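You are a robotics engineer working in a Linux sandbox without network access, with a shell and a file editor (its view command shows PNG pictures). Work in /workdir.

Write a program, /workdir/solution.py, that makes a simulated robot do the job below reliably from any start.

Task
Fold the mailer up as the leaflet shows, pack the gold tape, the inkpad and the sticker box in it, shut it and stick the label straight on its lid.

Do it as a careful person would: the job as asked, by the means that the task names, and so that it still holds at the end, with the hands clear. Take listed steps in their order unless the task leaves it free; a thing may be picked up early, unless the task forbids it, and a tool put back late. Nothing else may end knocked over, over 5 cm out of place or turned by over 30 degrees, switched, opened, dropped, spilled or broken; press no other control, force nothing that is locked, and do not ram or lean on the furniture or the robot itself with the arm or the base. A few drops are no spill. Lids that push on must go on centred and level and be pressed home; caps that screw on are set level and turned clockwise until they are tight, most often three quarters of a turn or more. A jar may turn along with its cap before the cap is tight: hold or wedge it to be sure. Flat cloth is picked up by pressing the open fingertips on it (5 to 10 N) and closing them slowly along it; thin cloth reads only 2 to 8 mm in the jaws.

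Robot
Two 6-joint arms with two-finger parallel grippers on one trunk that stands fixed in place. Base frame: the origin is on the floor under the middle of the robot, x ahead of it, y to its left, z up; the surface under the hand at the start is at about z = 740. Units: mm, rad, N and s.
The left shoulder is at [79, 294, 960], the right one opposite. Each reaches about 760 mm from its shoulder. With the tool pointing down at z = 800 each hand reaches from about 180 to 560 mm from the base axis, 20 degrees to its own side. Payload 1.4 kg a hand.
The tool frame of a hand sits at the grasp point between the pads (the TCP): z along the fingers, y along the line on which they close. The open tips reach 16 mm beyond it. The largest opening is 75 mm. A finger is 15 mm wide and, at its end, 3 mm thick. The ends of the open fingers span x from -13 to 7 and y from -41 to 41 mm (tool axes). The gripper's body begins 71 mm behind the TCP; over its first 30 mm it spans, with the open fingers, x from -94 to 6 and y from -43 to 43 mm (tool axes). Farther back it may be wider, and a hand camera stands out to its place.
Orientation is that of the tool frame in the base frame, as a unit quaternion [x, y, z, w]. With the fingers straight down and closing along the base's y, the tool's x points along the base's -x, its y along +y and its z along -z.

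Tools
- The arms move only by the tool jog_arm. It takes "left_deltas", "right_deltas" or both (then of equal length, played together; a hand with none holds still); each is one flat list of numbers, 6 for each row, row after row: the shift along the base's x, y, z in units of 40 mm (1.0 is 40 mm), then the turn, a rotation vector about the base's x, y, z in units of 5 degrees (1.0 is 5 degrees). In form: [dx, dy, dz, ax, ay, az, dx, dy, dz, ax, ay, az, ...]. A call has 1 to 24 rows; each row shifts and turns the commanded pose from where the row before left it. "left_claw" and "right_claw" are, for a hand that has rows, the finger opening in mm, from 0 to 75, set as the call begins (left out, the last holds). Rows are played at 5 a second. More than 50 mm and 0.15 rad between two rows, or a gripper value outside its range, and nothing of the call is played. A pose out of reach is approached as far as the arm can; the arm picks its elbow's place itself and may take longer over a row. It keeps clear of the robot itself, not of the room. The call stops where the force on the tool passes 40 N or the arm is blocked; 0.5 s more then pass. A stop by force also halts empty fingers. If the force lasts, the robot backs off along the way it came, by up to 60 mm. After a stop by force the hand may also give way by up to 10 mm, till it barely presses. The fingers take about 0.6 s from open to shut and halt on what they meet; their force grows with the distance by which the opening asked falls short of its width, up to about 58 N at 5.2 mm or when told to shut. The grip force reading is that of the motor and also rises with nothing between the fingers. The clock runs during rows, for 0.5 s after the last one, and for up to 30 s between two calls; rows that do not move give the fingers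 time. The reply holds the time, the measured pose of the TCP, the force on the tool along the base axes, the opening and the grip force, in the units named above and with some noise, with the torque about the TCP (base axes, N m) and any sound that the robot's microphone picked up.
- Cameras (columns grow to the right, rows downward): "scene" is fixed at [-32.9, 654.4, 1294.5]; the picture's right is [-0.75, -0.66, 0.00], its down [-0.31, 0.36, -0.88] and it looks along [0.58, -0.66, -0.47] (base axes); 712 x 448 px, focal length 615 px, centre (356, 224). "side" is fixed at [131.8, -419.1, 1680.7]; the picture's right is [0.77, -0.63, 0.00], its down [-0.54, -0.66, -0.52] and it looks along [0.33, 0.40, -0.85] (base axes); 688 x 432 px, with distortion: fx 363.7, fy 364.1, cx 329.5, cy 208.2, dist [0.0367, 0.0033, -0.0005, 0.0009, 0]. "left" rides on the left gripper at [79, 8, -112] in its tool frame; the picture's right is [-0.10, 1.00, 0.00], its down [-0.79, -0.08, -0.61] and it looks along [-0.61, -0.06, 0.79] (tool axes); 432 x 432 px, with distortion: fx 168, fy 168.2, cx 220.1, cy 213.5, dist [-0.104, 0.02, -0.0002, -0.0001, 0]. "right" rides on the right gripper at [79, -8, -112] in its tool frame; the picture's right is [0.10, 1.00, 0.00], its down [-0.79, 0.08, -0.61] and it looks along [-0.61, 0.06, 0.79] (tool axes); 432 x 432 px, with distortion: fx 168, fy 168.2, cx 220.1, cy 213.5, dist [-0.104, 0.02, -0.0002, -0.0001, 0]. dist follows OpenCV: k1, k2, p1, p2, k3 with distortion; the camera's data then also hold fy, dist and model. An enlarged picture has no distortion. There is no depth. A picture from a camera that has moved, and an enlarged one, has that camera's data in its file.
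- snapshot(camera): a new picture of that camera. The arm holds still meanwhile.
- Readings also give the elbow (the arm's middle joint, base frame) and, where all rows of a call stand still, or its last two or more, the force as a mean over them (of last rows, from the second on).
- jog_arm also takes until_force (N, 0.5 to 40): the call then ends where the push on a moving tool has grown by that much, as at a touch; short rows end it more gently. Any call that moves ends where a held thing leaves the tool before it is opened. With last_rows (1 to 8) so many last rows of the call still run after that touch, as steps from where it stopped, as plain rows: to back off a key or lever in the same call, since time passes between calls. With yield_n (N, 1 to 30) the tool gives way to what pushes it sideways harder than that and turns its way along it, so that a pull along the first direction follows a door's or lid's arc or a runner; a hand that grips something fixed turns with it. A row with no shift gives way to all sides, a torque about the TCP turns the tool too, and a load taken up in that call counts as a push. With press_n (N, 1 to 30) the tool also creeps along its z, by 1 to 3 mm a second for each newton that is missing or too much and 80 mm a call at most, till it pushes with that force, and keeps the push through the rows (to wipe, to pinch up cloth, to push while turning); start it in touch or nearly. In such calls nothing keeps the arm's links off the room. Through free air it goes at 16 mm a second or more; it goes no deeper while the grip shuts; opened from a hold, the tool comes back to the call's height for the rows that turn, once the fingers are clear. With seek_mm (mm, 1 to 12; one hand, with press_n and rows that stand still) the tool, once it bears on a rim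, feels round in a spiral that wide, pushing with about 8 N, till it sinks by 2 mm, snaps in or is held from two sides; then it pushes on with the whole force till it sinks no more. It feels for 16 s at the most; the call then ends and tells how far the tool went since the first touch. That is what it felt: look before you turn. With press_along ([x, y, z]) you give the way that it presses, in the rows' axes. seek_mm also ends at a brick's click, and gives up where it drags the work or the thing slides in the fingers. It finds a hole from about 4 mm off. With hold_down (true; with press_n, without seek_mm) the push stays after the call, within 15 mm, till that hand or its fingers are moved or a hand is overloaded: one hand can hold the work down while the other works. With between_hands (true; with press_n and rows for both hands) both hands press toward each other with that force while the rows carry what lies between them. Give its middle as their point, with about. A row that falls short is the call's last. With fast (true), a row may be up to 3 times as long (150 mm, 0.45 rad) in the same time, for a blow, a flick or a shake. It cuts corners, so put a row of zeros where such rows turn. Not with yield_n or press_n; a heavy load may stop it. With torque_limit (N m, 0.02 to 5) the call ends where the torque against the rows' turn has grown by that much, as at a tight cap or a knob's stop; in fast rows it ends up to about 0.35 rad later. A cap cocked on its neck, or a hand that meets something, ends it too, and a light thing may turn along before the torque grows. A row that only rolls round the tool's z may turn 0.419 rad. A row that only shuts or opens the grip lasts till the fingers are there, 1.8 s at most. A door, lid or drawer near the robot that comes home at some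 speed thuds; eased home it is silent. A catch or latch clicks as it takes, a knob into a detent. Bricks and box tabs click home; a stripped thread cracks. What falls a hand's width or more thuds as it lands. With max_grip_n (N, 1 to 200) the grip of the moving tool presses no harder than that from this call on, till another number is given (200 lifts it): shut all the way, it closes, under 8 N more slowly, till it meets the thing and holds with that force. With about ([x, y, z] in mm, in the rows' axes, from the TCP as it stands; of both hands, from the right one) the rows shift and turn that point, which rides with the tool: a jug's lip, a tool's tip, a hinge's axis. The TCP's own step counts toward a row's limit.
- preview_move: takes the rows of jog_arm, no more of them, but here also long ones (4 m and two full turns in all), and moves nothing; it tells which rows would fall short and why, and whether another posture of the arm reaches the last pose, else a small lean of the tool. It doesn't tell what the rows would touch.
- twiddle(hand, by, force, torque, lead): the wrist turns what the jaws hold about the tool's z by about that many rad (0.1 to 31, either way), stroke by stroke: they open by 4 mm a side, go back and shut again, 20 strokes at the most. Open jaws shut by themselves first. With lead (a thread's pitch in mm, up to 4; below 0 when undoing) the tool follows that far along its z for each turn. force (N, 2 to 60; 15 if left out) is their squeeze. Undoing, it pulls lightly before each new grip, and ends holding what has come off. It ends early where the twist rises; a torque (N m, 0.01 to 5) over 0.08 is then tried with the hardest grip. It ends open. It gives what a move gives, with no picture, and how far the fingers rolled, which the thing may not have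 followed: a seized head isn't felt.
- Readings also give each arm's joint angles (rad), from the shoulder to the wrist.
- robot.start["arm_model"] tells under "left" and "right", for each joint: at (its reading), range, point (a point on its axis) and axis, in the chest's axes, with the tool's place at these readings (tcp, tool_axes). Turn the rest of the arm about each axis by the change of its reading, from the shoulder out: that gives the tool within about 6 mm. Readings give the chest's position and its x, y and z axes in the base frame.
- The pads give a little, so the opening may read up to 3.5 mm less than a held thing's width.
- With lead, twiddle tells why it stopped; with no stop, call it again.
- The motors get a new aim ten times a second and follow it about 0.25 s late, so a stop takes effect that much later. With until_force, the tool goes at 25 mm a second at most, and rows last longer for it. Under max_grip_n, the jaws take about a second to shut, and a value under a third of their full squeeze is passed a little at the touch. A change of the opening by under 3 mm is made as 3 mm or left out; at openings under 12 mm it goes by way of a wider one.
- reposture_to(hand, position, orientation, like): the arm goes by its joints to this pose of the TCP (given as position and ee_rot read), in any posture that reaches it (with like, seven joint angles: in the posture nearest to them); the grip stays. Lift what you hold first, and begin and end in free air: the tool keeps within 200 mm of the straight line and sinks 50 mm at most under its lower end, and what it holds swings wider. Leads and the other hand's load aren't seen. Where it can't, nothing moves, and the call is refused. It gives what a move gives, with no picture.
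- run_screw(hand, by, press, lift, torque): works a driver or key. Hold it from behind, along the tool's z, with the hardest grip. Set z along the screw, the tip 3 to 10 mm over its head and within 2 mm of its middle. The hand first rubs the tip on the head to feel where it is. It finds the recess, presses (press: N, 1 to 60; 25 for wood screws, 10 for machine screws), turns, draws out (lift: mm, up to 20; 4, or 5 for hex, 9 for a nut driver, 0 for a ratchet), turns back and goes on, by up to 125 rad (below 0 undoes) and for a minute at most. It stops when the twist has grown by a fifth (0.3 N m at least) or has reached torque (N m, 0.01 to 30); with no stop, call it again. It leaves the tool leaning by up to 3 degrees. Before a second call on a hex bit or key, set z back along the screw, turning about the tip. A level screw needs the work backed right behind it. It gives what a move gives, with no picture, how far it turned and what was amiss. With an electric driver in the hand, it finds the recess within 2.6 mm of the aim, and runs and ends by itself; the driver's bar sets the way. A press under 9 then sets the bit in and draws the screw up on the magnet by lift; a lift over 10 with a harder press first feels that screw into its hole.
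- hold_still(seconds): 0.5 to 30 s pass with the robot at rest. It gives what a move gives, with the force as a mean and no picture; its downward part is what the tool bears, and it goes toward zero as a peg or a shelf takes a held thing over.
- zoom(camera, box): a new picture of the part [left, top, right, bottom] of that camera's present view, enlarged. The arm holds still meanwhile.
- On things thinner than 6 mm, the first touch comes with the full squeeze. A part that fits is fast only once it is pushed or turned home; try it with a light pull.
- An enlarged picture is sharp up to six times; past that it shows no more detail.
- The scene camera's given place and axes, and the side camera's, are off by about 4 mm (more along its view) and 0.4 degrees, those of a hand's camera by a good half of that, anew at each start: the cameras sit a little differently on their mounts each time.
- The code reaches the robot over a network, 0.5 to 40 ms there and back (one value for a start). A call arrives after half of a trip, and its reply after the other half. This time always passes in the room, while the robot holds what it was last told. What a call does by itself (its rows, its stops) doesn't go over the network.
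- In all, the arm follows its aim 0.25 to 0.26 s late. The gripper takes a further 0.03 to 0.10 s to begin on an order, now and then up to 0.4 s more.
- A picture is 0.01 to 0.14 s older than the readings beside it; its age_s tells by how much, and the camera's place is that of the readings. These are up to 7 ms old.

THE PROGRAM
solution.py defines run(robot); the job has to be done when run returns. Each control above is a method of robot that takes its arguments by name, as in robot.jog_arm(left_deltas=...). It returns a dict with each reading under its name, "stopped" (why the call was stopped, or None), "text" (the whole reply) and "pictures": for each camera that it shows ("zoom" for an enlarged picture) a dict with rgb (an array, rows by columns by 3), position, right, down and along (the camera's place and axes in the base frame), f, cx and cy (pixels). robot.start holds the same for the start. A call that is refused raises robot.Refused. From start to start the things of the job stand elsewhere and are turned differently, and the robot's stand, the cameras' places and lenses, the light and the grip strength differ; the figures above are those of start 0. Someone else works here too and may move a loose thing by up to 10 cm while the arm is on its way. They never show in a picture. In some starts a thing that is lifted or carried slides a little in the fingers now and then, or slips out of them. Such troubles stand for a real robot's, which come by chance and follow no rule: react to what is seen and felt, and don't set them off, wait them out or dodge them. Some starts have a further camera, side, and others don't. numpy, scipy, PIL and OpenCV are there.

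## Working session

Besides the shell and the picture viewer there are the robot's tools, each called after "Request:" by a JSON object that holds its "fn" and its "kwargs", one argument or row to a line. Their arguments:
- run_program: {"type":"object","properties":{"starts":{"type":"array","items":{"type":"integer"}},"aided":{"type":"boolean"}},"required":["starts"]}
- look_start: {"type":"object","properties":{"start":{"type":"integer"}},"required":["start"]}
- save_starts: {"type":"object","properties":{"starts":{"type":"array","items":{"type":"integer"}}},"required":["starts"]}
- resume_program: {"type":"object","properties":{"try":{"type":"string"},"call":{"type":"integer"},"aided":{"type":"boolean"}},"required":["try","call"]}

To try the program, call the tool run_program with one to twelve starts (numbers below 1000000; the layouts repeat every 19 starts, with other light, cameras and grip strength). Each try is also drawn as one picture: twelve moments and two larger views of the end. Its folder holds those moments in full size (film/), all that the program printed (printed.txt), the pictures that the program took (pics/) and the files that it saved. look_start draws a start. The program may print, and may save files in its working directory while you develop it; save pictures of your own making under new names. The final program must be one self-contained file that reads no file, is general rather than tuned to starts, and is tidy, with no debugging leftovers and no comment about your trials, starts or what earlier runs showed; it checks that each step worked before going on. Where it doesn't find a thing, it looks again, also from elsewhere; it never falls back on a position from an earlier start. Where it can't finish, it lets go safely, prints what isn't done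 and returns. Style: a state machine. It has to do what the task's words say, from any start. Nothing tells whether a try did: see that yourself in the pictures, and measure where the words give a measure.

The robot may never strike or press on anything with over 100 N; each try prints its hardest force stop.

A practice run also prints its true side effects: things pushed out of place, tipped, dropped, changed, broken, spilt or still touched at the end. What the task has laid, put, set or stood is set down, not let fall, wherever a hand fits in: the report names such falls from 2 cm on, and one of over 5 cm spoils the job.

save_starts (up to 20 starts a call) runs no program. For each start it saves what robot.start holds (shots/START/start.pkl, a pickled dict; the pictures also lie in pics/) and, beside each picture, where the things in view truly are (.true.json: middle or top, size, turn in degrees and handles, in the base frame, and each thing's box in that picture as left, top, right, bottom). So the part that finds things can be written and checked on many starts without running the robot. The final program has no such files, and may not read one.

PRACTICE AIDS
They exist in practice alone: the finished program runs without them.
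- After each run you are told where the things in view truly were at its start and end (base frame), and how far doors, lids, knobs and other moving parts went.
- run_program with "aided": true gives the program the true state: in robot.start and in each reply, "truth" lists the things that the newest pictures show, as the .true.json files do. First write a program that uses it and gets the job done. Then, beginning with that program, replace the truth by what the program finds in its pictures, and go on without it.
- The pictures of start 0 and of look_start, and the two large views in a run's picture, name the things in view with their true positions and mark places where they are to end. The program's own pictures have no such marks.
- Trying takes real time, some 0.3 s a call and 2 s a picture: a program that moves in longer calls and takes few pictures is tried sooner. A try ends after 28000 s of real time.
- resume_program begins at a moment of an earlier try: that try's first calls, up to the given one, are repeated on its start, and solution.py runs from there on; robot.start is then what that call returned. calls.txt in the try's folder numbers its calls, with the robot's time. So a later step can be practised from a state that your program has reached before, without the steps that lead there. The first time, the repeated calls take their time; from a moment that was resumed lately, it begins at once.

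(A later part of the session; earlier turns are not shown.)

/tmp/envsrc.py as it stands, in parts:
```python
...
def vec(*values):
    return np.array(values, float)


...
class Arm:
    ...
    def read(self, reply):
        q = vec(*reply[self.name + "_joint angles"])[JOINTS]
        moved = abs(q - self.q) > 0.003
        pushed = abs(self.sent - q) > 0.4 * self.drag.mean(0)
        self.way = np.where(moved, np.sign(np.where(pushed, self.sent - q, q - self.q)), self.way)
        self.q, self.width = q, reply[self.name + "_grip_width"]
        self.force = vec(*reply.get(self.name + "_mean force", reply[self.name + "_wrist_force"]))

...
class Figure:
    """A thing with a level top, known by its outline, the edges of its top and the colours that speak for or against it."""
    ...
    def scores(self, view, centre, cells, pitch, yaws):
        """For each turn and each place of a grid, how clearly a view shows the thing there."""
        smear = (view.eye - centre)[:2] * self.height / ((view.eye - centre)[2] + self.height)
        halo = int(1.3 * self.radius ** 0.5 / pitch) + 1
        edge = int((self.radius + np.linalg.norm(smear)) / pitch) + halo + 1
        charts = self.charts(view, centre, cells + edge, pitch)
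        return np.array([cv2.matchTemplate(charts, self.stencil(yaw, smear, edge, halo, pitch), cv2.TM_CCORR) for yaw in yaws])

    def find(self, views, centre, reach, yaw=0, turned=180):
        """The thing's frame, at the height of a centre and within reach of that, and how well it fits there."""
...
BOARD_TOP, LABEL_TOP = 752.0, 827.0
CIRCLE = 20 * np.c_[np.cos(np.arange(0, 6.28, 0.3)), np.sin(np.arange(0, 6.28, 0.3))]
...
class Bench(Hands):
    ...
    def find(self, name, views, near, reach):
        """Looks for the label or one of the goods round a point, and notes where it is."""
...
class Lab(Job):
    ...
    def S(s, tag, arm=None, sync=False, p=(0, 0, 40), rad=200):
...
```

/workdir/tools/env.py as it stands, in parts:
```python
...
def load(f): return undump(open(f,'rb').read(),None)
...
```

```bash
cd /workdir && cat src/e_room.py
```

```text
# ---------------------------------------------------------------- room to move in

def lattice(*spans):
    """All points of a grid, each axis given as (from, to, count)."""
    return np.stack(np.meshgrid(*[np.linspace(*span) for span in spans]), -1).reshape(-1, len(spans))


def skin(corners, pitch):
    """Points all over a solid that is made of stacked rectangles."""
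    points = []
    for a, b in zip(corners.reshape(-1, 4, 3), corners.reshape(-1, 4, 3)[1:]):
        for level in np.linspace(a, b, int(abs(b - a).max() / pitch) + 2):
            for i, j in ((0, 1), (1, 3), (3, 2), (2, 0)):
                points += list(np.linspace(level[i], level[j], int(abs(level[j] - level[i]).max() / pitch) + 1, False))
    return vec(*points)


def cloud_of(name):
    low, high = PANELS[name].outline.min(0), PANELS[name].outline.max(0)
    grid = lattice(*[(a, b, int((b - a) / 8) + 2) for a, b in zip(low, high)], (CARD / 2, CARD / 2, 1))
    corners = np.c_[PANELS[name].outline, np.full(len(PANELS[name].outline), CARD / 2)]
    return np.vstack([RIMS[name][0], corners, grid[PANELS[name].covers(grid)]])


SKINS = [skin(corners, pitch) for (_, corners), pitch in zip(BODY + 2 * FINGER, [22] * 4 + [7, 12, 18] * 2)]
CLOUDS = {name: cloud_of(name) for name in PANELS}
BALL_RADII = vec(*[42] * 7, *[37] * 3)          # along the forearm and the wrist motor
FINGERTIPS = (4, 5, 7, 8, 10)
Key = namedtuple("Key", "frame width push angles", defaults=(np.zeros(3), None))
Plan = namedtuple("Plan", "arm keys shapes merit option")


@lru_cache(64)
def card_cloud(base, angles):
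    frames = panel_frames(np.frombuffer(base).reshape(4, 4), dict(angles))
    return {name: carry(frames[name], CLOUDS[name]) for name in PANELS}


def around(*spans):
    """Options and their costs, cheapest first. Each span is (liked value, step, steps down, steps up)."""
    counts = lattice(*[(-down, up, down + up + 1) for _, _, down, up in spans])
    costs = 0.35 * (abs(counts) ** 1.4).sum(1)
    liked, steps = vec(*spans).T[:2]
    return [(costs[k], liked + steps * counts[k]) for k in np.argsort(costs, kind="stable")]


class Shape:
    """The space that an arm takes up in one posture."""

    def __init__(self, arm, q, width):
        self.hand, axes, joints = arm.linkage(q + arm.error(q, 0))
        self.solids = arm.solids(self.hand, width)
        self.skin = np.vstack([carry(t, points) for (t, _, _), points in zip(self.solids, SKINS)])
        self.stem = self.skin[carry(inverse(self.hand), self.skin)[:, 2] < -20]
        for t, planes, corners in arm.cargo:
            self.solids.append((self.hand @ t, planes, corners))
            self.skin = np.vstack([self.skin, carry(self.hand @ t, skin(corners, 15))])
        wrist = carry(self.hand, [-44, 0, -188])
        elbow = joints[2] + 45 * cross(unit(joints[3] - joints[2]), axes[2])
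        self.balls = np.vstack([np.linspace(elbow, joints[3], 7), wrist + np.outer([0, 35, 66], arm.side * axes[4])])

    def distance(self, points, skip=()):
        """About how far the nearest of some points is from the arm; below zero inside it."""
        least = (np.linalg.norm(points[::4, None] - self.balls, axis=2) - BALL_RADII).min()
        local = carry(inverse(self.hand), points)
        points = points[(abs(local - [10, 0, -105]) < [150, 110, 155]).all(1)]
        for k, (t, planes, _) in enumerate(self.solids):
            if k not in skip and len(points):
                planes = planes @ inverse(t)
                least = min(least, (planes[:, :3] @ points.T + planes[:, 3:]).max(0).min())
        return min(least, 45)

    def apart(self, other):
        links = np.linalg.norm(self.balls[:, None] - other.balls, axis=2).min() - 84
        return min(self.distance(other.skin), other.distance(self.skin), links) - 12


class Block:
    """A box that the arms keep away from."""

    def __init__(self, place, size, margin):
        self.frame, self.half, self.margin = place, vec(*size) / 2, margin

    def solid(self):
        x, y, z = self.half
        return hull((-z, -x, x, -y, y), (z, -x, x, -y, y))

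    def distances(self, points):
        beyond = abs(carry(inverse(self.frame), points)) - self.half
        return np.linalg.norm(np.maximum(beyond, 0), axis=-1) + np.minimum(beyond.max(-1), 0)


class Room:
    """Tells how much room a posture leaves, and finds clear ways."""

    def __init__(self, rig, mailer):
        self.rig, self.mailer, self.random, self.hasty = rig, mailer, np.random.default_rng(0), False
        self.blocks = {"trunk": Block(frame([-60, 0, 435]), (400, 1000, 870), 17)}
        for arm in rig.arms:
            self.blocks[arm.name + " shoulder"] = Block(frame(arm.points[0]), (90, 90, 120), 10)

    def card(self, angles=None):
        """Points all over each panel, with some creases at other angles than now."""
        angles = {**self.mailer.angles(), **(angles or {})}
        return card_cloud(self.mailer.frame.tobytes(), tuple(angles.items()))

    def gaps(self, shape, card, touch=(), others=()):
        """The room to spare toward each thing. The fingers may meet the things named in touch."""
        gaps = {}
        for name, block in self.blocks.items():
            points = shape.skin if name not in touch else shape.balls if name == "label" else shape.stem
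            gaps[name] = min(block.distances(points).min(), block.distances(shape.balls[2:]).min() - 40) - block.margin
        spared = [points for name, points in card.items() if name not in touch]
        touched = [points for name, points in card.items() if name in touch]
        if spared:
            gaps["card"] = shape.distance(np.vstack(spared))
        if touched:
            gaps["work"] = shape.distance(np.vstack(touched), FINGERTIPS)
        if others:
            gaps["other arm"] = min(map(shape.apart, others))
        return gaps

    def other(self, arm):
        other = self.rig.other(arm)
        return [Shape(other, other.aim, other.claw)] + [Shape(other, other.sent, other.claw)] * int(other.push.any())

    def spare(self, arm, keys, touch=(), others=(), floor=-np.inf):
        """The least room along some key poses, and the arm's shapes there. Gives up below a floor."""
        q, least, shapes = None, np.inf, []
        number = -1  #DEV
        for key in keys:
            number += 1  #DEV
            q = arm.solve(key.frame, q)
            if q is None:
                self.tight = "reach", number  #DEV
                return -np.inf, []
            shapes.append(Shape(arm, q, key.width))
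            pushed = q + arm.strain(q, key.push)
            gaps = self.gaps(shapes[-1], self.card(key.angles), touch, others)
            gaps["joints"] = 100 * (min(arm.room(q), arm.room(pushed) + 0.06) - 0.1)
            if np.linalg.norm(key.push) > 2:
                shapes.append(Shape(arm, pushed, key.width))
                gaps["aim"] = min(map(shapes[-1].apart, others), default=np.inf)
            if min(gaps.values()) < least: self.tight = min(gaps, key=gaps.get), number  #DEV
            least = min(least, *gaps.values())
            if least <= floor:
                break
        return least, shapes

    def choose(self, arm, keys_for, options, touch=(), others=(), enough=8):
        """Of options in the order of their cost, the one that best combines low cost with room."""
        best, choice = -16, None
        for cost, option in options[:7 if self.hasty else 200]:
            if enough - cost <= best:
                break
            keys = keys_for(*option)
            room, shapes = self.spare(arm, keys, touch, others, best + cost)
            if min(room, enough) - cost > best and room > -6:
                best, choice = min(room, enough) - cost, Plan(arm, keys, shapes, room - cost, option)
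                said = option, room, self.tight  #DEV
        if choice is None:
            if self.hasty: raise Trouble("hasty")  #DEV
            r = [(float(np.round(self.spare(arm, keys_for(*o), touch, others)[0])), self.tight, vec(*o).round().tolist()) for _, o in options[:40]]; log("no plan", keys_for.__qualname__.split(".")[-3], arm.name[0], r[:1], max(r, default=0))  #DEV
            raise Trouble("the %s hand has no room for this" % arm.name)
        if (DRY > 1 or said[1] < 0) and not self.hasty: log("plan", keys_for.__qualname__.split(".")[-3], arm.name[0], vec(*said[0]), "room %.0f" % said[1], *said[2])  #DEV
        return choice

    def lies_free(self):
        """The room between the card and the other things, and between its floor and the board's edge."""
        card, board = self.card(), self.blocks["board"]
        inside = (board.half - abs(carry(inverse(board.frame), card["floor"])))[:, :2].min()
        points = np.vstack(list(card.values()))
        return min(inside, *(block.distances(points).min() - block.margin for name, block in self.blocks.items()
                             if name not in ("board", "table")))

    def best_place(self, plan_works, places):
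        """Of some places that the mailer can slide to, the one that best suits some pieces of work."""
        now, least, best, choice = self.mailer.belief["place"].copy(), min(self.lies_free(), 8), -np.inf, None
        for cost, place in places:
            if 6 - cost <= best:
                break
            try:
                self.hasty = True
                for share in (1, 0.7, 0.4):
                    with self.mailer.supposing({"place": now + share * (place - now)}):
                        if self.lies_free() < least:
                            raise Trouble("something is in the way")
                with self.mailer.supposing({"place": place}):
                    merit = min(6, *(work.merit for work in plan_works())) - cost
                if merit > best:
                    best, choice = merit, place
            except Trouble:
                continue
            finally:
                self.hasty = False
        log("place", choice, "%.1f" % best)  #DEV
        return now if choice is None else choice

    def way(self, arm, q, width, extra=0):
        """Postures along a clear way from the arm's last aim to another one. It may be tight only near its ends."""
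        card, other = self.card(), self.other(arm)
        ends = [Shape(arm, posture, width) for posture in (arm.aim, q)]
        rooms = [self.gaps(end, card, (), other) for end in ends]

        def clear(posture):
            shape = Shape(arm, posture, width)
            grown = [0.2 * max(gap(shape.hand, end.hand)[0] - 25, 0) - 1.5 for end in ends]
            return all(room >= min(10 + extra, rooms[0][name] + grown[0], rooms[1][name] + grown[1])
                       for name, room in self.gaps(shape, card, (), other).items())

        def passable(a, b):
            hands = [arm.chain(a + (b - a) * share)[0] for share in (0, 0.5, 1)]
            distance, angle = np.add(gap(*hands[:2]), gap(*hands[1:]))
            postures = list(np.linspace(b, a, int(distance / 14 + angle / 0.14) + 1, False))
            return all(map(clear, postures[::4] + postures[2::4] + postures[1::2]))

        if passable(arm.aim, q):
            return [arm.aim, q]
        trees = [[arm.aim]], [[q]]                              # clear ways that lead from either end
        for attempt in range(400):
            tree, wild = trees[attempt % 2], attempt >= 16
            stops = tree[self.random.integers(len(tree)) * wild]
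            back, up = self.random.uniform(0, 80, 2) if wild else [12 * (attempt // 2 + 1)] * 2
            scatter, spin = self.random.uniform(-1, 1, (2, 3)) * [[100], [0.5]] * wild * self.random.uniform()
            hand = arm.linkage(stops[-1] + arm.error(stops[-1], 0))[0]
            stop = arm.solve(shifted(hand @ frame(-back * Z, turn(spin)), up * Z + scatter), stops[-1])
            if stop is not None and passable(stops[-1], stop):
                tree.append(stops + [stop])
                facing = trees[1 - attempt % 2]
                for rest in facing[-1], min(facing, key=lambda way: np.linalg.norm(way[-1] - stop)):
                    if passable(stop, rest[-1]):
                        return (tree[-1] + rest[::-1])[::-1 if attempt % 2 else 1]
        raise Trouble("the %s hand has no clear way" % arm.name)

    def paced(self, arm, stops, width, speed):
        """Joint rows along a way. The joints trail unequally, so the rows are short where there is little room."""
        def length(a, b):
            parts = arm.levers(a) * (b - a)[:, None]
            return max(np.linalg.norm(parts.sum(0)), 1.5 * np.linalg.norm(parts[3:].sum(0)), 240 * abs(b - a).max())

        card, other = self.card(), self.other(arm)
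        postures = np.vstack([np.linspace(a, b, int(length(a, b) / 15) + 1, False) for a, b in zip(stops, stops[1:])] + stops[-1:])
        rooms = [min(self.gaps(Shape(arm, posture, width), card, (), other).values()) for posture in postures]
        times = np.cumsum([0] + [length(a, b) / np.clip(5.5 * min(rooms[k:k + 5]), 45, speed) + 1e-6
                                 for k, (a, b) in enumerate(zip(postures, postures[1:]))])
        ticks = np.linspace(0, times[-1], int(5 * times[-1]) + 2)
        return list(np.transpose([np.interp(ticks, times, joint) for joint in postures.T]))

    def travel(self, arm, target, claw=None, speed=220, extra=0):
        """Brings the fingertips through free air to a frame."""
        q, claw = arm.solve(target), arm.claw if claw is None else claw
        if q is None:
            raise Trouble("the %s hand cannot reach %s" % (arm.name, target[:3, 3].round()))
        before, *during = (min(self.gaps(Shape(arm, arm.aim, width), self.card()).values())
                           for width in np.linspace(arm.claw, claw, 4))
        at_once = min(during) >= min(before - 1, 5)
        width = claw if at_once else arm.claw
        rows = [arm.aim] * int(at_once * abs(claw - arm.claw) / 25) + self.paced(arm, self.way(arm, q, width, extra), width, speed)
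        rows[-1:-1] = [q + share * (rows[-2] - q) for share in (0.4, 0.12)]
        late = 0 if at_once else len(rows) // 2
        if late:
            self.rig.play({arm: rows[:late + 1]}, None, 0, {arm: np.zeros(3)})
        self.rig.play({arm: rows[late:]}, {arm: claw}, 1, {arm: np.zeros(3)})
        if arm.adrift:
            self.rig.anchor(arm)
        else:
            self.rig.learn_drag(arm)
```

```bash
cd /workdir && cat src/d_sight.py
```

```text
# ---------------------------------------------------------------- sight

class View:
    """A picture, with the camera and the arms as they stood when it was taken."""

    def __init__(self, rig, camera, picture):
        self.rig, self.belief, self.camera = rig, rig.belief, camera
        self.rgb = np.asarray(picture["rgb"]).astype(np.float32)
        self.size = vec(*self.rgb.shape[1::-1])
        self.focal = vec(picture["f"], picture.get("fy", picture["f"]))
        self.centre = vec(picture["cx"], picture["cy"]) - 0.5
        self.dist = vec(*picture["dist"]) if picture.get("dist") is not None else np.zeros(5)
        self.given = camera_frame(picture)
        self.arm = next((arm for arm in rig.arms if arm.name == camera), None)
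        if camera + " lens" not in self.belief.blocks:
            self.belief.reset(camera + " lens", np.zeros(6), [3, 3, 6, 5, 5, 5])
        self.take_up()

    def take_up(self):
        """Notes how the arms stand. Each picture has a small error of its own."""
        self.postures = {arm: (arm.q.copy(), arm.way.copy(), arm.width) for arm in self.rig.arms}
        self.belief.reset(self.camera + " shake", np.zeros(6), [0.3, 0.3, 0.3, 1.5, 1.5, 1.5] if self.arm else 0.2)
        self.update()

    def update(self):
        """Places the camera by the present belief."""
        carrier = self.given
        if self.arm:
            q, way, _ = self.postures[self.arm]
            carrier = self.arm.linkage(q + self.arm.error(q, way))[0] @ nudge(self.belief[self.camera + " shake"]) @ self.arm.mount
        else:
            carrier = carrier @ nudge(self.belief[self.camera + " shake"])
        self.frame = carrier @ nudge(self.belief[self.camera + " lens"])
        self.eye = self.frame[:3, 3]

    def sway(self):
        """How the camera shifts and turns with each number of the belief."""
        blocks, out = self.belief.blocks, np.zeros((6, len(self.belief.mean)))
        if self.arm:
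            out = self.arm.sway(*self.postures[self.arm][:2], self.eye)
        out[:, blocks[self.camera + " lens"]] = twist_columns(self.frame, self.eye)
        out[:, blocks[self.camera + " shake"]] = twist_columns(self.frame @ inverse(self.arm.mount) if self.arm else self.frame, self.eye)
        return out

    def project(self, points):
        local = (np.asarray(points, float) - self.eye) @ self.frame[:3, :3]
        flat = np.clip(local[..., :2] / np.maximum(local[..., 2:], 1e-3), -8, 8)
        x, y = flat[..., 0], flat[..., 1]
        r = x * x + y * y
        k1, k2, p1, p2, k3 = self.dist
        grow = np.maximum(1 + r * (k1 + r * (k2 + r * k3)), 0.6)
        bent = np.stack([x * grow + 2 * p1 * x * y + p2 * (r + 2 * x * x),
                         y * grow + p1 * (r + 2 * y * y) + 2 * p2 * x * y], -1)
        return np.clip(self.centre + self.focal * bent, -9999, 9999)

    def rays(self, pixels):
        bent = (np.asarray(pixels, float).reshape(-1, 1, 2) - self.centre) / self.focal
        flat = cv2.undistortPoints(bent, np.eye(3), self.dist).reshape(-1, 2)
        return unit(np.c_[flat, np.ones(len(flat))]) @ self.frame[:3, :3].T

    def on_level(self, pixels, height):
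        rays = self.rays(pixels)
        return self.eye + rays * ((height - self.eye[2]) / np.minimum(rays[:, 2:], -1e-3))

    def shows(self, pixels, margin=3):
        return ((pixels >= margin) & (pixels <= self.size - 1 - margin)).all(-1)

    def sample(self, pixels, image=None):
        grid = np.asarray(pixels, np.float32)
        return cv2.remap(self.rgb if image is None else image, grid[..., 0], grid[..., 1], cv2.INTER_LINEAR,
                         borderMode=cv2.BORDER_REPLICATE)

    def hidden(self, points, margin=3.0):
        """Which points an arm hides."""
        hidden, rays = np.zeros(len(points), bool), points - self.eye
        for arm, (q, way, width) in self.postures.items():
            hand, _, joints = arm.linkage(q + arm.error(q, way))
            for k, (t, planes, _) in enumerate(arm.solids(hand, width)):
                if arm is self.arm and k in (2, 3):
                    continue
                height = planes[:, :3] @ carry(inverse(t), self.eye) + planes[:, 3] - margin
                rate = rays @ (t[:3, :3] @ planes[:, :3].T) + 1e-9
                reach = -height / rate
                enter = np.maximum(np.where(rate < 0, reach, 0).max(1), 0)
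                hidden |= enter < np.minimum(np.where(rate > 0, reach, 1).min(1), 1)
            for a, b in zip(joints[:4], joints[1:5]):
                for ball in np.linspace(a, b, int(np.linalg.norm(b - a) / 35) + 2) - self.eye:
                    share = np.clip(rays @ ball / (rays * rays).sum(1), 0, 1)
                    hidden |= np.linalg.norm(share[:, None] * rays - ball, axis=1) < 55
        return hidden

    def gradient(self, points, normals):
        """Change of each point's pixel along its normal as the point moves."""
        pixels = self.project(points)
        return np.stack([((self.project(points + 0.1 * axis) - pixels) * normals).sum(1) * 10 for axis in (X, Y, Z)], 1)

    def find_fingers(self):
        """Learns how the hand's camera sits on its mount from where it sees the open fingertips."""
        hand, steps = self.arm.hand(), np.arange(-8, 8.01, 0.1)
        slopes, misses = np.zeros((4, len(self.belief.mean))), []
        for side in (1, -1):
            tip = carry(hand, [6, side * (self.arm.width / 2 + 1.9), 0])
            up = unit(cross(self.eye - tip, hand[:3, 1]))
            across = unit(cross(self.eye - tip, up))
            patch = self.sample(self.project(tip - steps[:, None, None] * up + steps[:, None] * across))[..., 2]
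            dark = patch < (np.percentile(patch[-20:], 10) + np.percentile(patch[:40], 30)) / 2
            row = np.argmax(dark.sum(1) > 14)
            if not 10 < row < 140 or not 18 < dark[row + 10].sum() < 45:
                return False
            for way, miss in ((up, -steps[row]), (across, steps[dark[row + 5]].mean())):
                slopes[len(misses), self.belief.blocks[self.camera + " lens"]] = -way @ twist_columns(self.frame, tip)[:3]
                misses.append(miss)
        self.belief.learn(slopes, vec(*misses), 0.25)
        self.update()
        return misses


def is_pink(rgb, shaded=False, glare=True):
    """Which pixels have the card's colour. In the shade over the board it is dark and bluish, in the sun almost white."""
    r, g, b = np.moveaxis(np.log(rgb + 8), -1, 0)
    depth = np.clip((245 - rgb[..., 1]) / 65, -0.15, 1) if glare else 1
    return (r - g > 0.08 * depth) & (r + b - 2 * g > 0.13 * depth) & (r - b > (-0.35 if shaded else -0.06)) & (
        rgb[..., 0] > (28 if shaded else 55))


class Mailer:
    """Where the mailer is and how far each crease is bent, kept up to date from pictures."""

    def __init__(self, belief, board):
        self.belief, self.board, self.locked = belief, board, set()
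        belief.reset("place", np.zeros(3), 100)
        belief.reset("level", np.zeros(3), 0.05)
        for name in HINGES:
            self.expect(name, 0, 0.05)

    def expect(self, name, angle, spread):
        self.belief.reset(name, angle, spread)

    def lock(self, name, angle):
        self.expect(name, angle, 0.3)
        self.locked.add(name)

    def angle(self, name):
        return float(self.belief[name][0])

    def angles(self):
        return {name: self.angle(name) for name in HINGES}

    @contextmanager
    def supposing(self, values):
        """For planning ahead: some angles, or the place, are other than now."""
        mean = self.belief.mean.copy()
        for name, value in values.items():
            self.belief[name][:] = value
        try:
            yield
        finally:
            self.belief.mean = mean

    @property
    def frame(self):
        (x, y, spin), (z, roll, pitch) = self.belief["place"], self.belief["level"]
        return frame([x, y, self.board + z], turn(Z * spin * DEG) @ turn(vec(roll, pitch, 0) * DEG))

    def frames(self):
        return panel_frames(self.frame, self.angles())

    def edges(self, view, frames):
        """Outline points that this view should show against something other than card."""
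        owners, points, outward, tangents = [], [], [], []
        for k, (name, (rim, normals, cut)) in enumerate(RIMS.items()):
            t = frames[name]
            sight = unit(carry(inverse(t), view.eye) - rim)
            along = cross(Z, normals)
            across = unit(cross(along, sight))
            across *= np.sign((across * normals).sum(1))[:, None]
            local = rim + CARD / 2 * np.where(cut[:, None], np.sign(sight[:, 2:]) * Z, across)
            keep = abs(sight[:, 2]) > 0.15
            owners.append(np.full(keep.sum(), k))
            points.append(carry(t, local[keep]))
            outward.append(across[keep] @ t[:3, :3].T)
            tangents.append(along[keep] @ t[:3, :3].T)
        owners, points, outward, tangents = map(np.concatenate, (owners, points, outward, tangents))
        distance = np.linalg.norm(points - view.eye, axis=1)
        pixel = (distance / view.focal[0])[:, None]
        good = view.shows(view.project(points), 5) & ~view.hidden(points)
        for inset in (0, 2):
            good &= card_depth(frames, view.eye, unit(points - inset * pixel * outward - view.eye), owners) > distance - 3
        clear = np.ones(len(points), bool)
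        for reach in (1.5, 4):
            clear &= np.isinf(card_depth(frames, view.eye, unit(points + reach * pixel * outward - view.eye), owners))
        good &= clear
        return owners[good], points[good], outward[good], tangents[good]

    def slopes(self, view, frames, owners, points, normals):
        """Change of each point's pixel along its normal with each number of the belief."""
        gradient = view.gradient(points, normals)
        slopes = -np.c_[gradient, cross(points - view.eye, gradient)] @ view.sway()
        blocks, base = self.belief.blocks, frames[None]
        moment = cross(points - base[:3, 3], gradient) * DEG
        slopes[:, blocks["place"]] = np.c_[gradient[:, :2], moment[:, 2]]
        slopes[:, blocks["level"]] = np.c_[gradient[:, 2], moment @ base[:3, :2]]
        for k, name in enumerate(PANELS):
            mine = owners == k
            while name and mine.any():
                panel, t = PANELS[name], frames[name]
                swing = cross(t[:3, :3] @ panel.axis, points[mine] - carry(t, panel.pivot))
                slopes[mine, blocks[name].start] = (swing * gradient[mine]).sum(1) * DEG
                name = panel.parent
        return slopes

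    def search(self, views, rounds=6, count=60):
        """Roughly finds the place and angles, of those in doubt, at which the card best covers the pink in some views."""
        belief, random = self.belief, np.random.default_rng(0)
        numbers = np.concatenate([np.r_[belief.blocks[name]] for name in ["place"] + HINGES])
        fine = vec(2.5, 2.5, 1.5, *[4] * len(HINGES))
        spread = np.sqrt(np.diag(belief.cov))[numbers]
        numbers, fine, spread = (values[spread > fine] for values in (numbers, fine, spread))
        if not len(numbers):
            return
        votes = [np.select([is_pink(view.rgb, glare=False), is_pink(view.rgb), view.rgb.max(2) > 75], [1, 0.4, -1]) for view in views]
        votes = [cv2.resize(vote, None, fx=1 / 3, fy=1 / 3, interpolation=cv2.INTER_AREA) for vote in votes]
        prior = belief.mean[numbers]

        def merit(guess):
            belief.mean[numbers] = guess
            frames = self.frames()
            points = np.vstack([carry(frames[name], LOOPS[name]) for name in HINGES])
            total = -(((guess - prior) / spread) ** 2).sum() / 2
            for view, vote in zip(views, votes):
                cover = np.zeros(vote.shape, np.uint8)
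                for loop in np.split(((view.project(points) - 1) / 3 * 8).astype(np.int32), LOOP_ENDS):
                    cv2.fillPoly(cover, [loop], 1, shift=3)
                total += vote[cover > 0].sum() / 8
            return total

        guesses = prior + spread * random.standard_normal((2 * count, len(prior)))
        for _ in range(rounds):
            best = guesses[np.argsort([-merit(guess) for guess in guesses])[:count // 6]]
            guesses = best.mean(0) + (best.std(0) + fine / 4) * random.standard_normal((count, len(prior)))
            guesses[:2] = best[0], best.mean(0)
        belief.mean[numbers] = best[:4].mean(0)
        belief.cov[numbers] = belief.cov[:, numbers] = 0
        belief.cov[numbers, numbers] = fine ** 2

    def misses(self, view, pink, shrink):
        """Where a view shows the card's outline: slopes, offsets and scatter of the points found, and the count sought."""
        frames = self.frames()
        owners, points, outward, tangents = self.edges(view, frames)
        if len(points) < 8:
            return np.zeros((0, len(self.belief.mean))), np.zeros(0), np.zeros(0), [0]
        pixels = view.project(points)
        normals = unit((view.project(points + tangents) - pixels)[:, ::-1] * [1, -1])
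        normals *= np.sign(((view.project(points + outward) - pixels) * normals).sum(1))[:, None]
        slopes = self.slopes(view, frames, owners, points, normals)
        doubt = np.sqrt(((slopes @ self.belief.cov) * slopes).sum(1))
        reach = np.clip(2.5 * doubt, 0, 36) * shrink + 3
        offsets, found = find_edges(view, pink, pixels, normals, reach)
        view.marks = pixels, offsets, found  #DEV
        return slopes[found], offsets[found], np.maximum(0.7, (reach - 3) / 5)[found], [len(points)]

    def match(self, views):
        """Fits the model to the card's outline in some views. Gives the share of the outline that then agrees."""
        belief = self.belief
        prior, stiffness = belief.mean.copy(), np.linalg.inv(belief.cov)
        pinks = [is_pink(cv2.GaussianBlur(view.rgb, (0, 0), 0.6), True).astype(np.float32) for view in views]
        for shrink in (1, 0.8, 0.6, 0.4, 0.25, 0.12, 0, 0):
            a, b, scale, sought = map(np.concatenate, zip(*[self.misses(*pair, shrink) for pair in zip(views, pinks)]))
            step = np.zeros(len(prior))
            for _ in range(6):
                weights = 1 / (scale ** 2 + (b - a @ step) ** 2) / 4
                curvature = stiffness + a.T @ (a * weights[:, None])
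                step = np.linalg.solve(curvature, a.T @ (weights * b) + stiffness @ (prior - belief.mean))
            belief.mean = belief.mean + step
            for view in views:
                view.update()
        belief.cov = np.linalg.inv(curvature)
        belief.cov = (belief.cov + belief.cov.T) / 2
        return (abs(b - a @ step) < 1.5).sum() / (sought.sum() + 10)

    def track(self, views, slid):
        """Follows the mailer from where it was thought to be, searching wider while the fit is poor."""
        belief, fits = self.belief, []
        mean, cov = belief.mean, belief.cov
        for wider, enough in ((0, 0.7), (1, 0.7), (2.5, 0.35), (5.5, 0)):
            belief.mean, belief.cov = mean.copy(), cov.copy()
            belief.loosen("place", vec(1, 1, 0.5) * (slid + 12 * wider))
            belief.reset("level", np.zeros(3), vec(0.5, 0.4, 0.4) * (0.1 if self.angle("back") < 20 else 1))
            for name in set(HINGES) - self.locked:
                belief.loosen(name, 3 + 8 * (wider % 5) if self.angle(name) > 8 else min(slid / 4, 0.8))
            for view in views:
                view.update()
            self.search(views)
            fits.append((self.match(views) - 0.03 * min(wider, 3), belief.mean, belief.cov))
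            if max(fit[0] for fit in fits) > enough:
                break
        share, belief.mean, belief.cov = max(fits, key=lambda fit: fit[0])
        return share

    def gauge(self, views, hinge, low, high):
        """The angle, of a range, at which a panel's cut edge lies on a grey line that runs beside pink. Also how well."""
        pinks = [np.clip(np.log(cv2.GaussianBlur(view.rgb, (0, 0), 0.8) + 8) @ vec(1, -1, 0), 0.1, 0.5).astype(np.float32)
                 for view in views]
        rim, normals, cut = RIMS[hinge]
        angles, merits = np.arange(low, high + 1, 2.0), []
        for angle in angles:
            frames = panel_frames(self.frame, {**self.angles(), hinge: angle})
            points, outward = carry(frames[hinge], rim[cut]), normals[cut] @ frames[hinge][:3, :3].T
            marks = []
            for view, pink in zip(views, pinks):
                sight, pixels = unit(points - view.eye), view.project(points)
                seen = ((sight * outward).sum(1) < -0.3) & view.shows(pixels) & ~view.hidden(points)
                seen &= card_depth(frames, view.eye, sight, HINGES.index(hinge)) > np.linalg.norm(points - view.eye, axis=1) - 3
                across = unit(cross(cross(frames[hinge][:3, 2], outward), sight))
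                line = view.sample(view.project(points[:, None] + across[:, None] * vec(-3.5, -0.7, 0, 0.7, 3.5)[:, None]), pink)
                marks += list((0.3 * line[:, [0, 4]].min(1) + 0.7 * line[:, [0, 4]].max(1) - line[:, 1:4].mean(1))[seen])
            merits.append(sum(marks) / (len(marks) + 6))
        merits = np.convolve(merits, [0.25, 0.5, 0.25], "same")
        self.merits = merits  #DEV
        return angles[np.argmax(merits)], merits.max()


def find_edges(view, pink, pixels, normals, reach):
    """For each pixel, how far along its normal the pink ends, and whether it does within reach."""
    steps = np.arange(-reach.max() - 3, reach.max() + 3.01, 0.5)
    line = pixels[:, None] + normals[:, None] * steps[:, None]
    sums = np.cumsum(view.sample(line, pink), 1)
    drop = 2 * sums[:, 6:-6] - sums[:, :-12] - sums[:, 12:]
    steps = steps[6:-6] + 0.25
    drop[(abs(steps) > reach[:, None]) | ~view.shows(line[:, 6:-6])] = 0
    best = np.argmax(drop - 1.5 * abs(steps) / reach[:, None], 1)
    found = drop[np.arange(len(best)), best] > 4
    fine = np.arange(-2.5, 2.51, 0.25)
    colours = view.sample(pixels[:, None] + normals[:, None] * (steps[best][:, None] + fine)[..., None])
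    change = unit(colours[:, -1] - colours[:, 0])
    darker = colours[:, 0, 0] - colours[:, -1, 0] > 0.25 * colours[:, 0, 0]
    change[darker] = -X
    rate = np.maximum((np.diff(colours, axis=1) * change[:, None]).sum(2), 0) ** 2
    return steps[best] + rate @ (fine[1:] - 0.125) / (rate.sum(1) + 1e-6), found


def tints(rgb):
    """Masks of the colours that the things on the table have."""
    r, g, b = np.moveaxis(np.log(rgb + 8), -1, 0)
    red, blue, bright = r - g, b - g, rgb.max(-1) > 45
    return {"pink": is_pink(rgb) & (blue < 0.3), "blue": (red < -0.1) & (blue > 0.17) & (blue > -0.7 * red) & bright,
            "wood": (blue < -0.17) & (blue > -0.52) & (red > 0) & bright, "gold": (blue < -0.52) & (red < -0.5 * blue) & bright,
            "mint": (red < -0.045) & (blue < -0.5 * red) & bright, "purple": (red > 0.1) & (blue > 0.33),
            "white": (np.hypot(red, blue) < 0.13) & (rgb[..., 1] > 135), "black": rgb.max(-1) < 80}


def oblong(length, width):
    return vec((1, 1), (-1, 1), (-1, -1), (1, -1)) * [length / 2, width / 2]


class Figure:
    """A thing with a level top, known by its outline, the edges of its top and the colours that speak for or against it."""

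    def __init__(self, outlines, height, period, pitch, edges=(), **votes):
        self.outlines, self.height, self.period, self.pitch, self.votes = outlines, height, period, pitch, votes
        self.edges = [scale * outlines[0] for scale in edges]
        self.radius = np.linalg.norm(np.vstack(outlines), axis=1).max()

    def charts(self, view, centre, cells, pitch):
        """A view laid out on a level grid: the vote of each cell's colour, and the doubled direction of its edge."""
        steps = pitch * np.arange(-cells, cells + 1)
        points = centre + steps[:, None, None] * Y + steps[:, None] * X
        rgb = cv2.GaussianBlur(view.rgb, (0, 0), max(0.7, 0.4 * pitch * view.focal[0] / np.linalg.norm(centre - view.eye)))
        pixels, masks = view.project(points), tints(rgb)
        seen = view.shows(pixels) & ~view.hidden(points.reshape(-1, 3)).reshape(len(steps), -1)
        votes = view.sample(pixels, sum(np.float32(weight) * masks[name] for name, weight in self.votes.items()))
        dy, dx = np.gradient(view.sample(pixels, np.log(rgb + 15)), axis=(0, 1))
        doubled = ((dx + 1j * dy) ** 2).sum(2) / ((dx * dx + dy * dy).sum(2) + 0.002 * pitch)
        return (np.dstack([votes, doubled.real, doubled.imag]) * seen[..., None]).astype(np.float32)

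    def stencil(self, yaw, smear, cells, halo, pitch):
        """What the charts hold round the thing, whose sides are smeared toward the camera."""
        axes, size = turn(yaw * DEG * Z)[:2, :2].T, 2 * cells + 1
        body, lines = np.zeros((4 * size, 4 * size), np.uint8), np.zeros((size, size), complex)
        for outline in self.outlines:
            corners = 4 * (np.vstack([outline @ axes, outline @ axes + smear]) / pitch + cells) + 1.5
            cv2.fillConvexPoly(body, cv2.convexHull((8 * corners).round().astype(np.int32)), 255, shift=3)
        body = cv2.resize(body, (size, size), interpolation=cv2.INTER_AREA).astype(np.float32)
        surround = cv2.dilate(body, cv2.getStructuringElement(cv2.MORPH_ELLIPSE, (2 * halo + 1,) * 2)) - body
        for loop in self.edges:
            corners = loop @ axes / pitch + cells
            for a, b in zip(corners, np.roll(corners, -1, 0)):
                columns, rows = np.linspace(a, b, int(5 * np.linalg.norm(b - a)) + 1, False).round().astype(int).T
                np.add.at(lines, (rows, columns), -complex(*unit(b - a)) ** 2)
        lines = lines / max(abs(lines).sum(), 1)
        return np.dstack([body / body.sum() - surround / surround.sum(), lines.real, lines.imag]).astype(np.float32) / 2

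    def scores(self, view, centre, cells, pitch, yaws):
        """For each turn and each place of a grid, how clearly a view shows the thing there."""
        smear = (view.eye - centre)[:2] * self.height / ((view.eye - centre)[2] + self.height)
        halo = int(1.3 * self.radius ** 0.5 / pitch) + 1
        edge = int((self.radius + np.linalg.norm(smear)) / pitch) + halo + 1
        charts = self.charts(view, centre, cells + edge, pitch)
        return np.array([cv2.matchTemplate(charts, self.stencil(yaw, smear, edge, halo, pitch), cv2.TM_CCORR) for yaw in yaws])

    def find(self, views, centre, reach, yaw=0, turned=180):
        """The thing's frame, at the height of a centre and within reach of that, and how well it fits there."""
        centre, turned = vec(*centre), min(turned, self.period / 2)
        for pitch in (max(3 * self.pitch, reach / 80), self.pitch):
            cells, step = int(reach / pitch) + 1, pitch / self.radius / DEG
            yaws = yaw + np.linspace(-turned, turned, 2 * int(turned / step / 1.5 + 0.9) + 1)
            scores = np.mean([self.scores(view, centre, cells, pitch, yaws) for view in views], 0)
            best = np.unravel_index(np.argmax(scores), scores.shape)
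            near = np.argwhere(scores >= scores.max() - 0.15 * pitch / self.radius)
            k, row, column = near[(abs(near - best) < 5).all(1)].mean(0)
            centre, yaw = centre + pitch * vec(column - cells, row - cells, 0), np.interp(k, range(len(yaws)), yaws)
            reach, turned = 3 * pitch, min(turned, 3 * step)
        return frame(centre, turn(yaw * DEG * Z)), scores.max()


BOARD_TOP, LABEL_TOP = 752.0, 827.0
CIRCLE = 20 * np.c_[np.cos(np.arange(0, 6.28, 0.3)), np.sin(np.arange(0, 6.28, 0.3))]
FIGURES = {"board": Figure([oblong(370, 800)], 0, 180, 2.5, blue=1, pink=0.5, wood=-1),
           "blank": Figure([panel.outline for panel in PANELS.values()], 0, 360, 2.5, pink=1, blue=-1, wood=-1),
           "label": Figure([oblong(56, 85)], 0, 180, 0.6, [1], white=1, blue=-0.5, wood=-0.5, black=-0.5),
           "gold tape": Figure([CIRCLE], 16, 0, 1, [1, 0.6], gold=1.3, wood=0.2, blue=-0.5, pink=-0.5),
           "inkpad": Figure([oblong(34, 34)], 8, 90, 0.7, [1], purple=1.4, blue=-1, pink=-0.5, wood=-1),
           "sticker box": Figure([oblong(44, 44)], 16, 90, 0.8, [1], mint=1.2, white=0.1, blue=-1, pink=-0.4, wood=-1)}
```

```bash
cd /workdir && cat exp/goods.py; cat tools/env.py; cat tools/ed.py; cat tools/drys.sh
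```

```text
exec(open('/workdir/tools/env.py').read())
import os
ims=[];res={}
COL={'pink':(200,150,255),'blue':(255,100,0),'wood':(60,120,160),'gold':(0,220,255),'mint':(120,255,120),'purple':(200,0,160),'white':(255,255,255),'black':(60,60,60)}
for f in sys.argv[1:]:
    name,views,near,reach,t=load(f)
    for v in views: v.rgb=v.rgb.astype('f4')
    if not t: continue
    level = BOARD_TOP + GOODS_HEIGHT if name in GOODS else LABEL_TOP
    place,fit=FIGURES[name].find(views,(*near[:2],level),reach)
    e=vec(*(place[:2,3]-t['centre'][:2]),wrapped(heading(place)/DEG-t['yaw'],90)*(name[0]!='g'))
    bad=fit<float(os.environ.get('FIT',.4)) or np.linalg.norm(e[:2])>7 or abs(e[2])>6
    F=FIGURES[name];p=max(3*F.pitch,reach/80);c=int(reach/p)+1;S=F.scores(views[0],vec(*near[:2],level),c,p,np.arange(0,max(F.period,1),8)).max(0)
    g=p*np.arange(-c,c+1);S[np.hypot(g[None]+near[0]-t['centre'][0],g[:,None]+near[1]-t['centre'][1])<1.2*F.radius]=-1;r_,c_=np.unravel_index(S.argmax(),S.shape)
    other=F.find(views,(near[0]+g[c_],near[1]+g[r_],level),1)[1] if reach>100 else 0
    res.setdefault((name,reach),[]).append((fit,np.linalg.norm(e[:2]),abs(e[2]),other))
    if not bad: continue
    print(f[5:],reach,'%.2f'%fit,e,t['tilt'])
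    v=views[0];u=v.project(vec(*t['centre']));h=int(v.focal[0]*(60 if name in GOODS else 110)/np.linalg.norm(vec(*t['centre'])-v.eye))
    m=np.zeros(v.rgb.shape,'u1')
    for n,k in tints(cv2.GaussianBlur(v.rgb,(0,0),.7)).items(): m[k]=COL.get(n,(0,0,255))
    for im in (v.rgb.astype('u1')[:,:,::-1],m):
        ims.append(cv2.resize(cv2.getRectSubPix(np.ascontiguousarray(im),(2*h,2*h),tuple(map(float,u))),(225,225)))
for k,r in res.items(): r=np.array(r);print(k,len(r),'fit min %.2f med %.2f  pos max %.1f  yaw max %.1f'%(r[:,0].min(),np.median(r[:,0]),r[:,1].max(),r[:,2].max()),'false %.2f'%r[:,3].max())
if ims: tile(ims[:24],6)
import glob,sys
_src=''.join(open(f).read() for f in sorted(glob.glob('/workdir/src/[a-z]_*.py')))+open('/workdir/src/dev.py').read()+open('/workdir/exp/common.py').read()
open('/tmp/envsrc.py','w').write(_src)
exec(compile(_src,'/tmp/envsrc.py','exec'),globals())
def load(f): return undump(open(f,'rb').read(),None)
def lastrun(): return sorted(glob.glob('/workdir/runs/*/'))[-1]
def tile(ims,cols,out='/tmp/m.png'):
    H=max(i.shape[0] for i in ims);W=max(i.shape[1] for i in ims);M=np.zeros((H*((len(ims)+cols-1)//cols),W*cols,3),'u1')
    for k,i in enumerate(ims):M[k//cols*H:k//cols*H+i.shape[0],k%cols*W:k%cols*W+i.shape[1]]=i
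    cv2.imwrite(out,M)
def start_of(n):
    st=pickle.load(open(f'/workdir/shots/{n}/start.pkl','rb'));T={}
    for f in glob.glob(f'/workdir/shots/{n}/pics/*.true.json'):
        d=json.load(open(f))
        for t in (d if isinstance(d,list) else d['things']): T[t['name']]=t
    return st,T
fr = lambda t: frame(t['centre'], turn(Z * (t['yaw'] + 90) * DEG))
def sub(f,a,b):
    f='/workdir/'+f if '/' in f else __import__('glob').glob('/workdir/src/'+f+'_*.py')[0]
    t=open(f).read(); assert t.count(a)==1,(f,t.count(a),a); open(f,'w').write(t.replace(a,b))
def put(f,name,text):
    """replace the method or function `name` (with decorators) by text"""
    import ast
    f='/workdir/'+f if '/' in f else __import__('glob').glob('/workdir/src/'+f+'_*.py')[0]
    t=open(f).read(); n=[n for n in ast.walk(ast.parse(t)) if isinstance(n,(ast.FunctionDef,ast.ClassDef)) and n.name==name]; assert len(n)==1,(name,len(n)); n=n[0]
    L=t.split('\n'); a=min([n.lineno]+[d.lineno for d in n.decorator_list])-1
    L[a:n.end_lineno+(0 if text else 1)]=text.strip('\n').split('\n') if text else []
    open(f,'w').write('\n'.join(L))
#!/bin/bash
# drys.sh layouts...: dry runs, two at a time, filtered
F='^touch down\|^back [0-9]\|^plan hover\|^expect\|^shove plan\|^gauge\|^peel lag\|^[a-z ]* width'
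echo $@ | tr ' ' '\n' | xargs -P2 -I{} sh -c "/workdir/tools/dry.py {} > /tmp/dry_{} 2>&1"
for i in $@; do echo "== $i"; grep -v "$F" /tmp/dry_$i | cut -c1-200 | awk '!s[$0]++' | head -${N:-22} | tr '\n' '|'; echo; done
```

```bash
cd /workdir && FIT=.62 python3 exp/goods.py runs/092_start{4,18}/f[23]?g.pkl runs/092_start{1,3,6,7,11,14}/f*g.pkl 2>&1 | tail -30
```

```text
092_start4/f22g.pkl 260 0.47 [-92.9 112.6   0. ] 0
092_start4/f24g.pkl 260 0.55 [1.7 0.4 0. ] 0
092_start4/f26g.pkl 260 0.51 [ 0.7 -0.5  0. ] 0
092_start4/f28g.pkl 260 0.52 [3.6 0.1 0. ] 0
092_start4/f30g.pkl 260 0.57 [0.6 0.  0. ] 0
092_start18/f22g.pkl 260 0.48 [-1.4 -1.9  0. ] 0
092_start18/f24g.pkl 260 0.42 [-112.1  212.8    0. ] 0
092_start18/f26g.pkl 260 0.47 [-0.1 -2.8  0. ] 0
092_start18/f28g.pkl 260 0.55 [-5.   0.1  0. ] 0
092_start18/f30g.pkl 260 0.40 [-112.4  211.9    0. ] 0
('gold tape', 260) 21 fit min 0.40 med 0.68  pos max 240.5  yaw max 0.0 false 0.47
('gold tape', 45) 5 fit min 0.92 med 0.93  pos max 3.3  yaw max 0.0 false 0.00
('gold tape', 30) 5 fit min 0.62 med 0.68  pos max 3.1  yaw max 0.0 false 0.00
```

View /tmp/m.png

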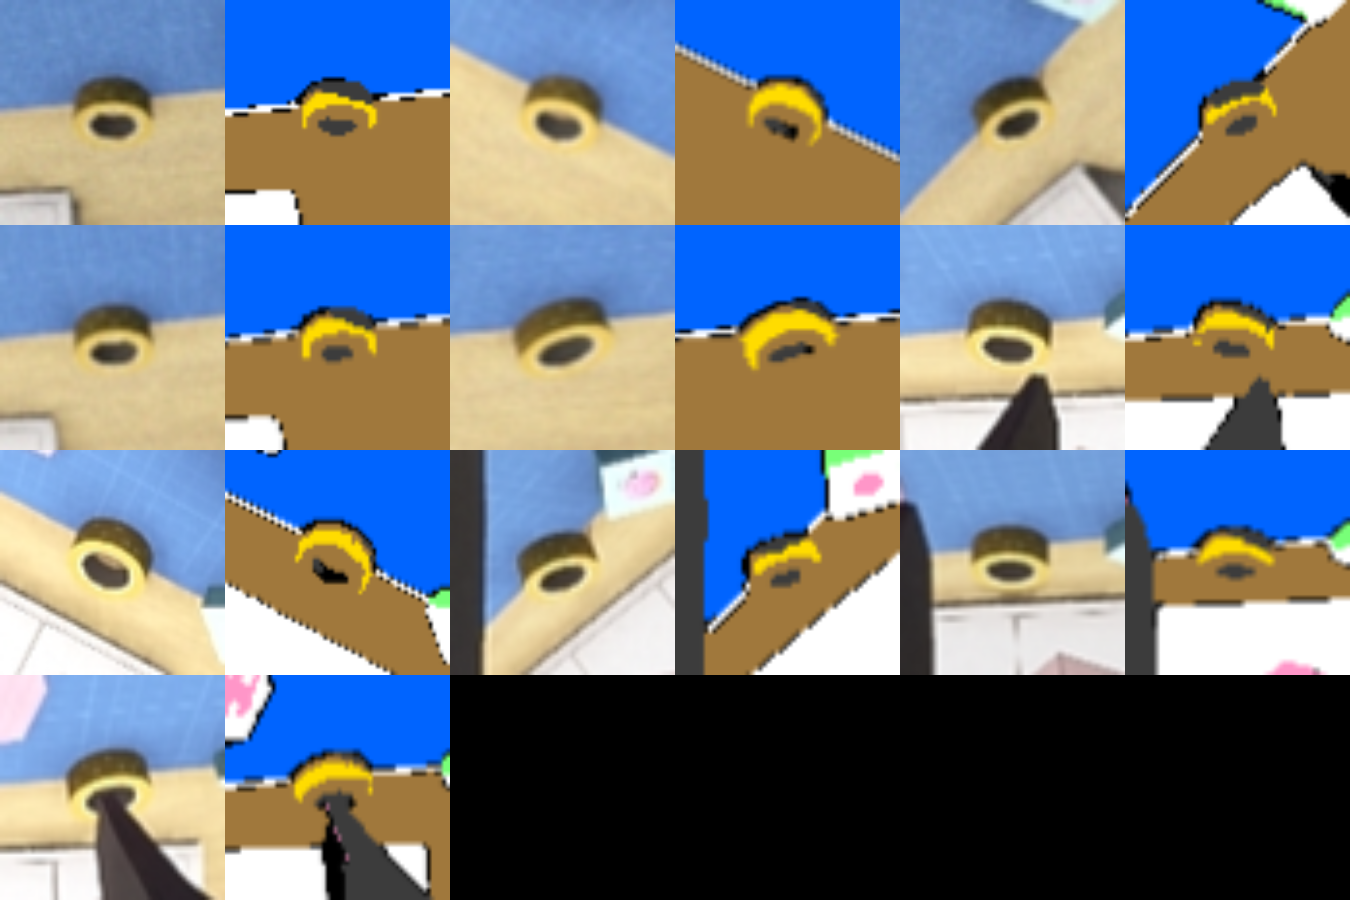

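```bash
cd /workdir && cat > exp/tape.py <<'E'
exec(open('/workdir/tools/env.py').read())
D=[]
for f in glob.glob('runs/089*/f*g.pkl')+glob.glob('runs/092*/f*g.pkl'):
    try: name,views,near,reach,t=load(f)
    except Exception as e: continue
    if not t: continue
    if ('t4/' in f or 't18/' in f) and int(f.split('/f')[-1][:-5])>40: continue
    for v in views: v.rgb=v.rgb.astype('f4')
    D.append((f,views,near,reach,t))
print(len(D))
level=BOARD_TOP+16
for votes in [dict(gold=1.3, wood=0.2, blue=-0.5, pink=-0.5,purple=-1.5,white=-.5,mint=-.5),
              dict(gold=1.3, wood=0.2,black=.7, blue=-0.5, pink=-0.5,purple=-2,white=-.5,mint=-.5),
              dict(gold=1.6, wood=0.1,black=.7, blue=-0.3, pink=-0.5,purple=-2,white=-.4,mint=-.5)]:
    F=Figure([CIRCLE],16,0,1,[1,.6],**votes);R=[]
    for f,views,near,reach,t in D:
        place,fit=F.find(views,(*t['centre'][:2],level),8)
        p=max(3*F.pitch,reach/80);c=int(reach/p)+1;S=F.scores(views[0],vec(*near[:2],level),c,p,[0]).max(0)
        g=p*np.arange(-c,c+1);S[np.hypot(g[None]+near[0]-t['centre'][0],g[:,None]+near[1]-t['centre'][1])<1.2*F.radius]=-1;r_,c_=np.unravel_index(S.argmax(),S.shape)
        other=F.find(views,(near[0]+g[c_],near[1]+g[r_],level),1)[1]
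        R.append((fit,other,np.linalg.norm(place[:2,3]-t['centre'][:2]),reach))
    R=np.array(R);np.set_printoptions(precision=2)
    print(np.sort(R[:,0])[:10],np.sort(R[:,1])[-6:],np.sort(R[R[:,3]<50,2])[-4:],np.sort(R[R[:,3]>50,2])[-4:])
E
python3 exp/tape.py
```

```text
47
[0.25 0.42 0.47 0.48 0.48 0.49 0.51 0.52 0.52 0.55] [0.54 0.55 0.56 0.57 0.58 0.63] [2.83 3.   3.16 3.35] [ 4.03  4.12  5.   14.86]
[0.27 0.43 0.51 0.52 0.53 0.54 0.54 0.56 0.57 0.58] [0.62 0.64 0.7  0.71 0.72 0.72] [2.83 3.04 3.35 3.64] [ 4.03  4.03  5.   14.86]
[0.26 0.42 0.5  0.52 0.52 0.52 0.55 0.55 0.56 0.58] [0.62 0.63 0.67 0.68 0.7  0.71] [2.83 3.35 3.4  3.64] [ 4.03  4.22  5.   14.95]
```

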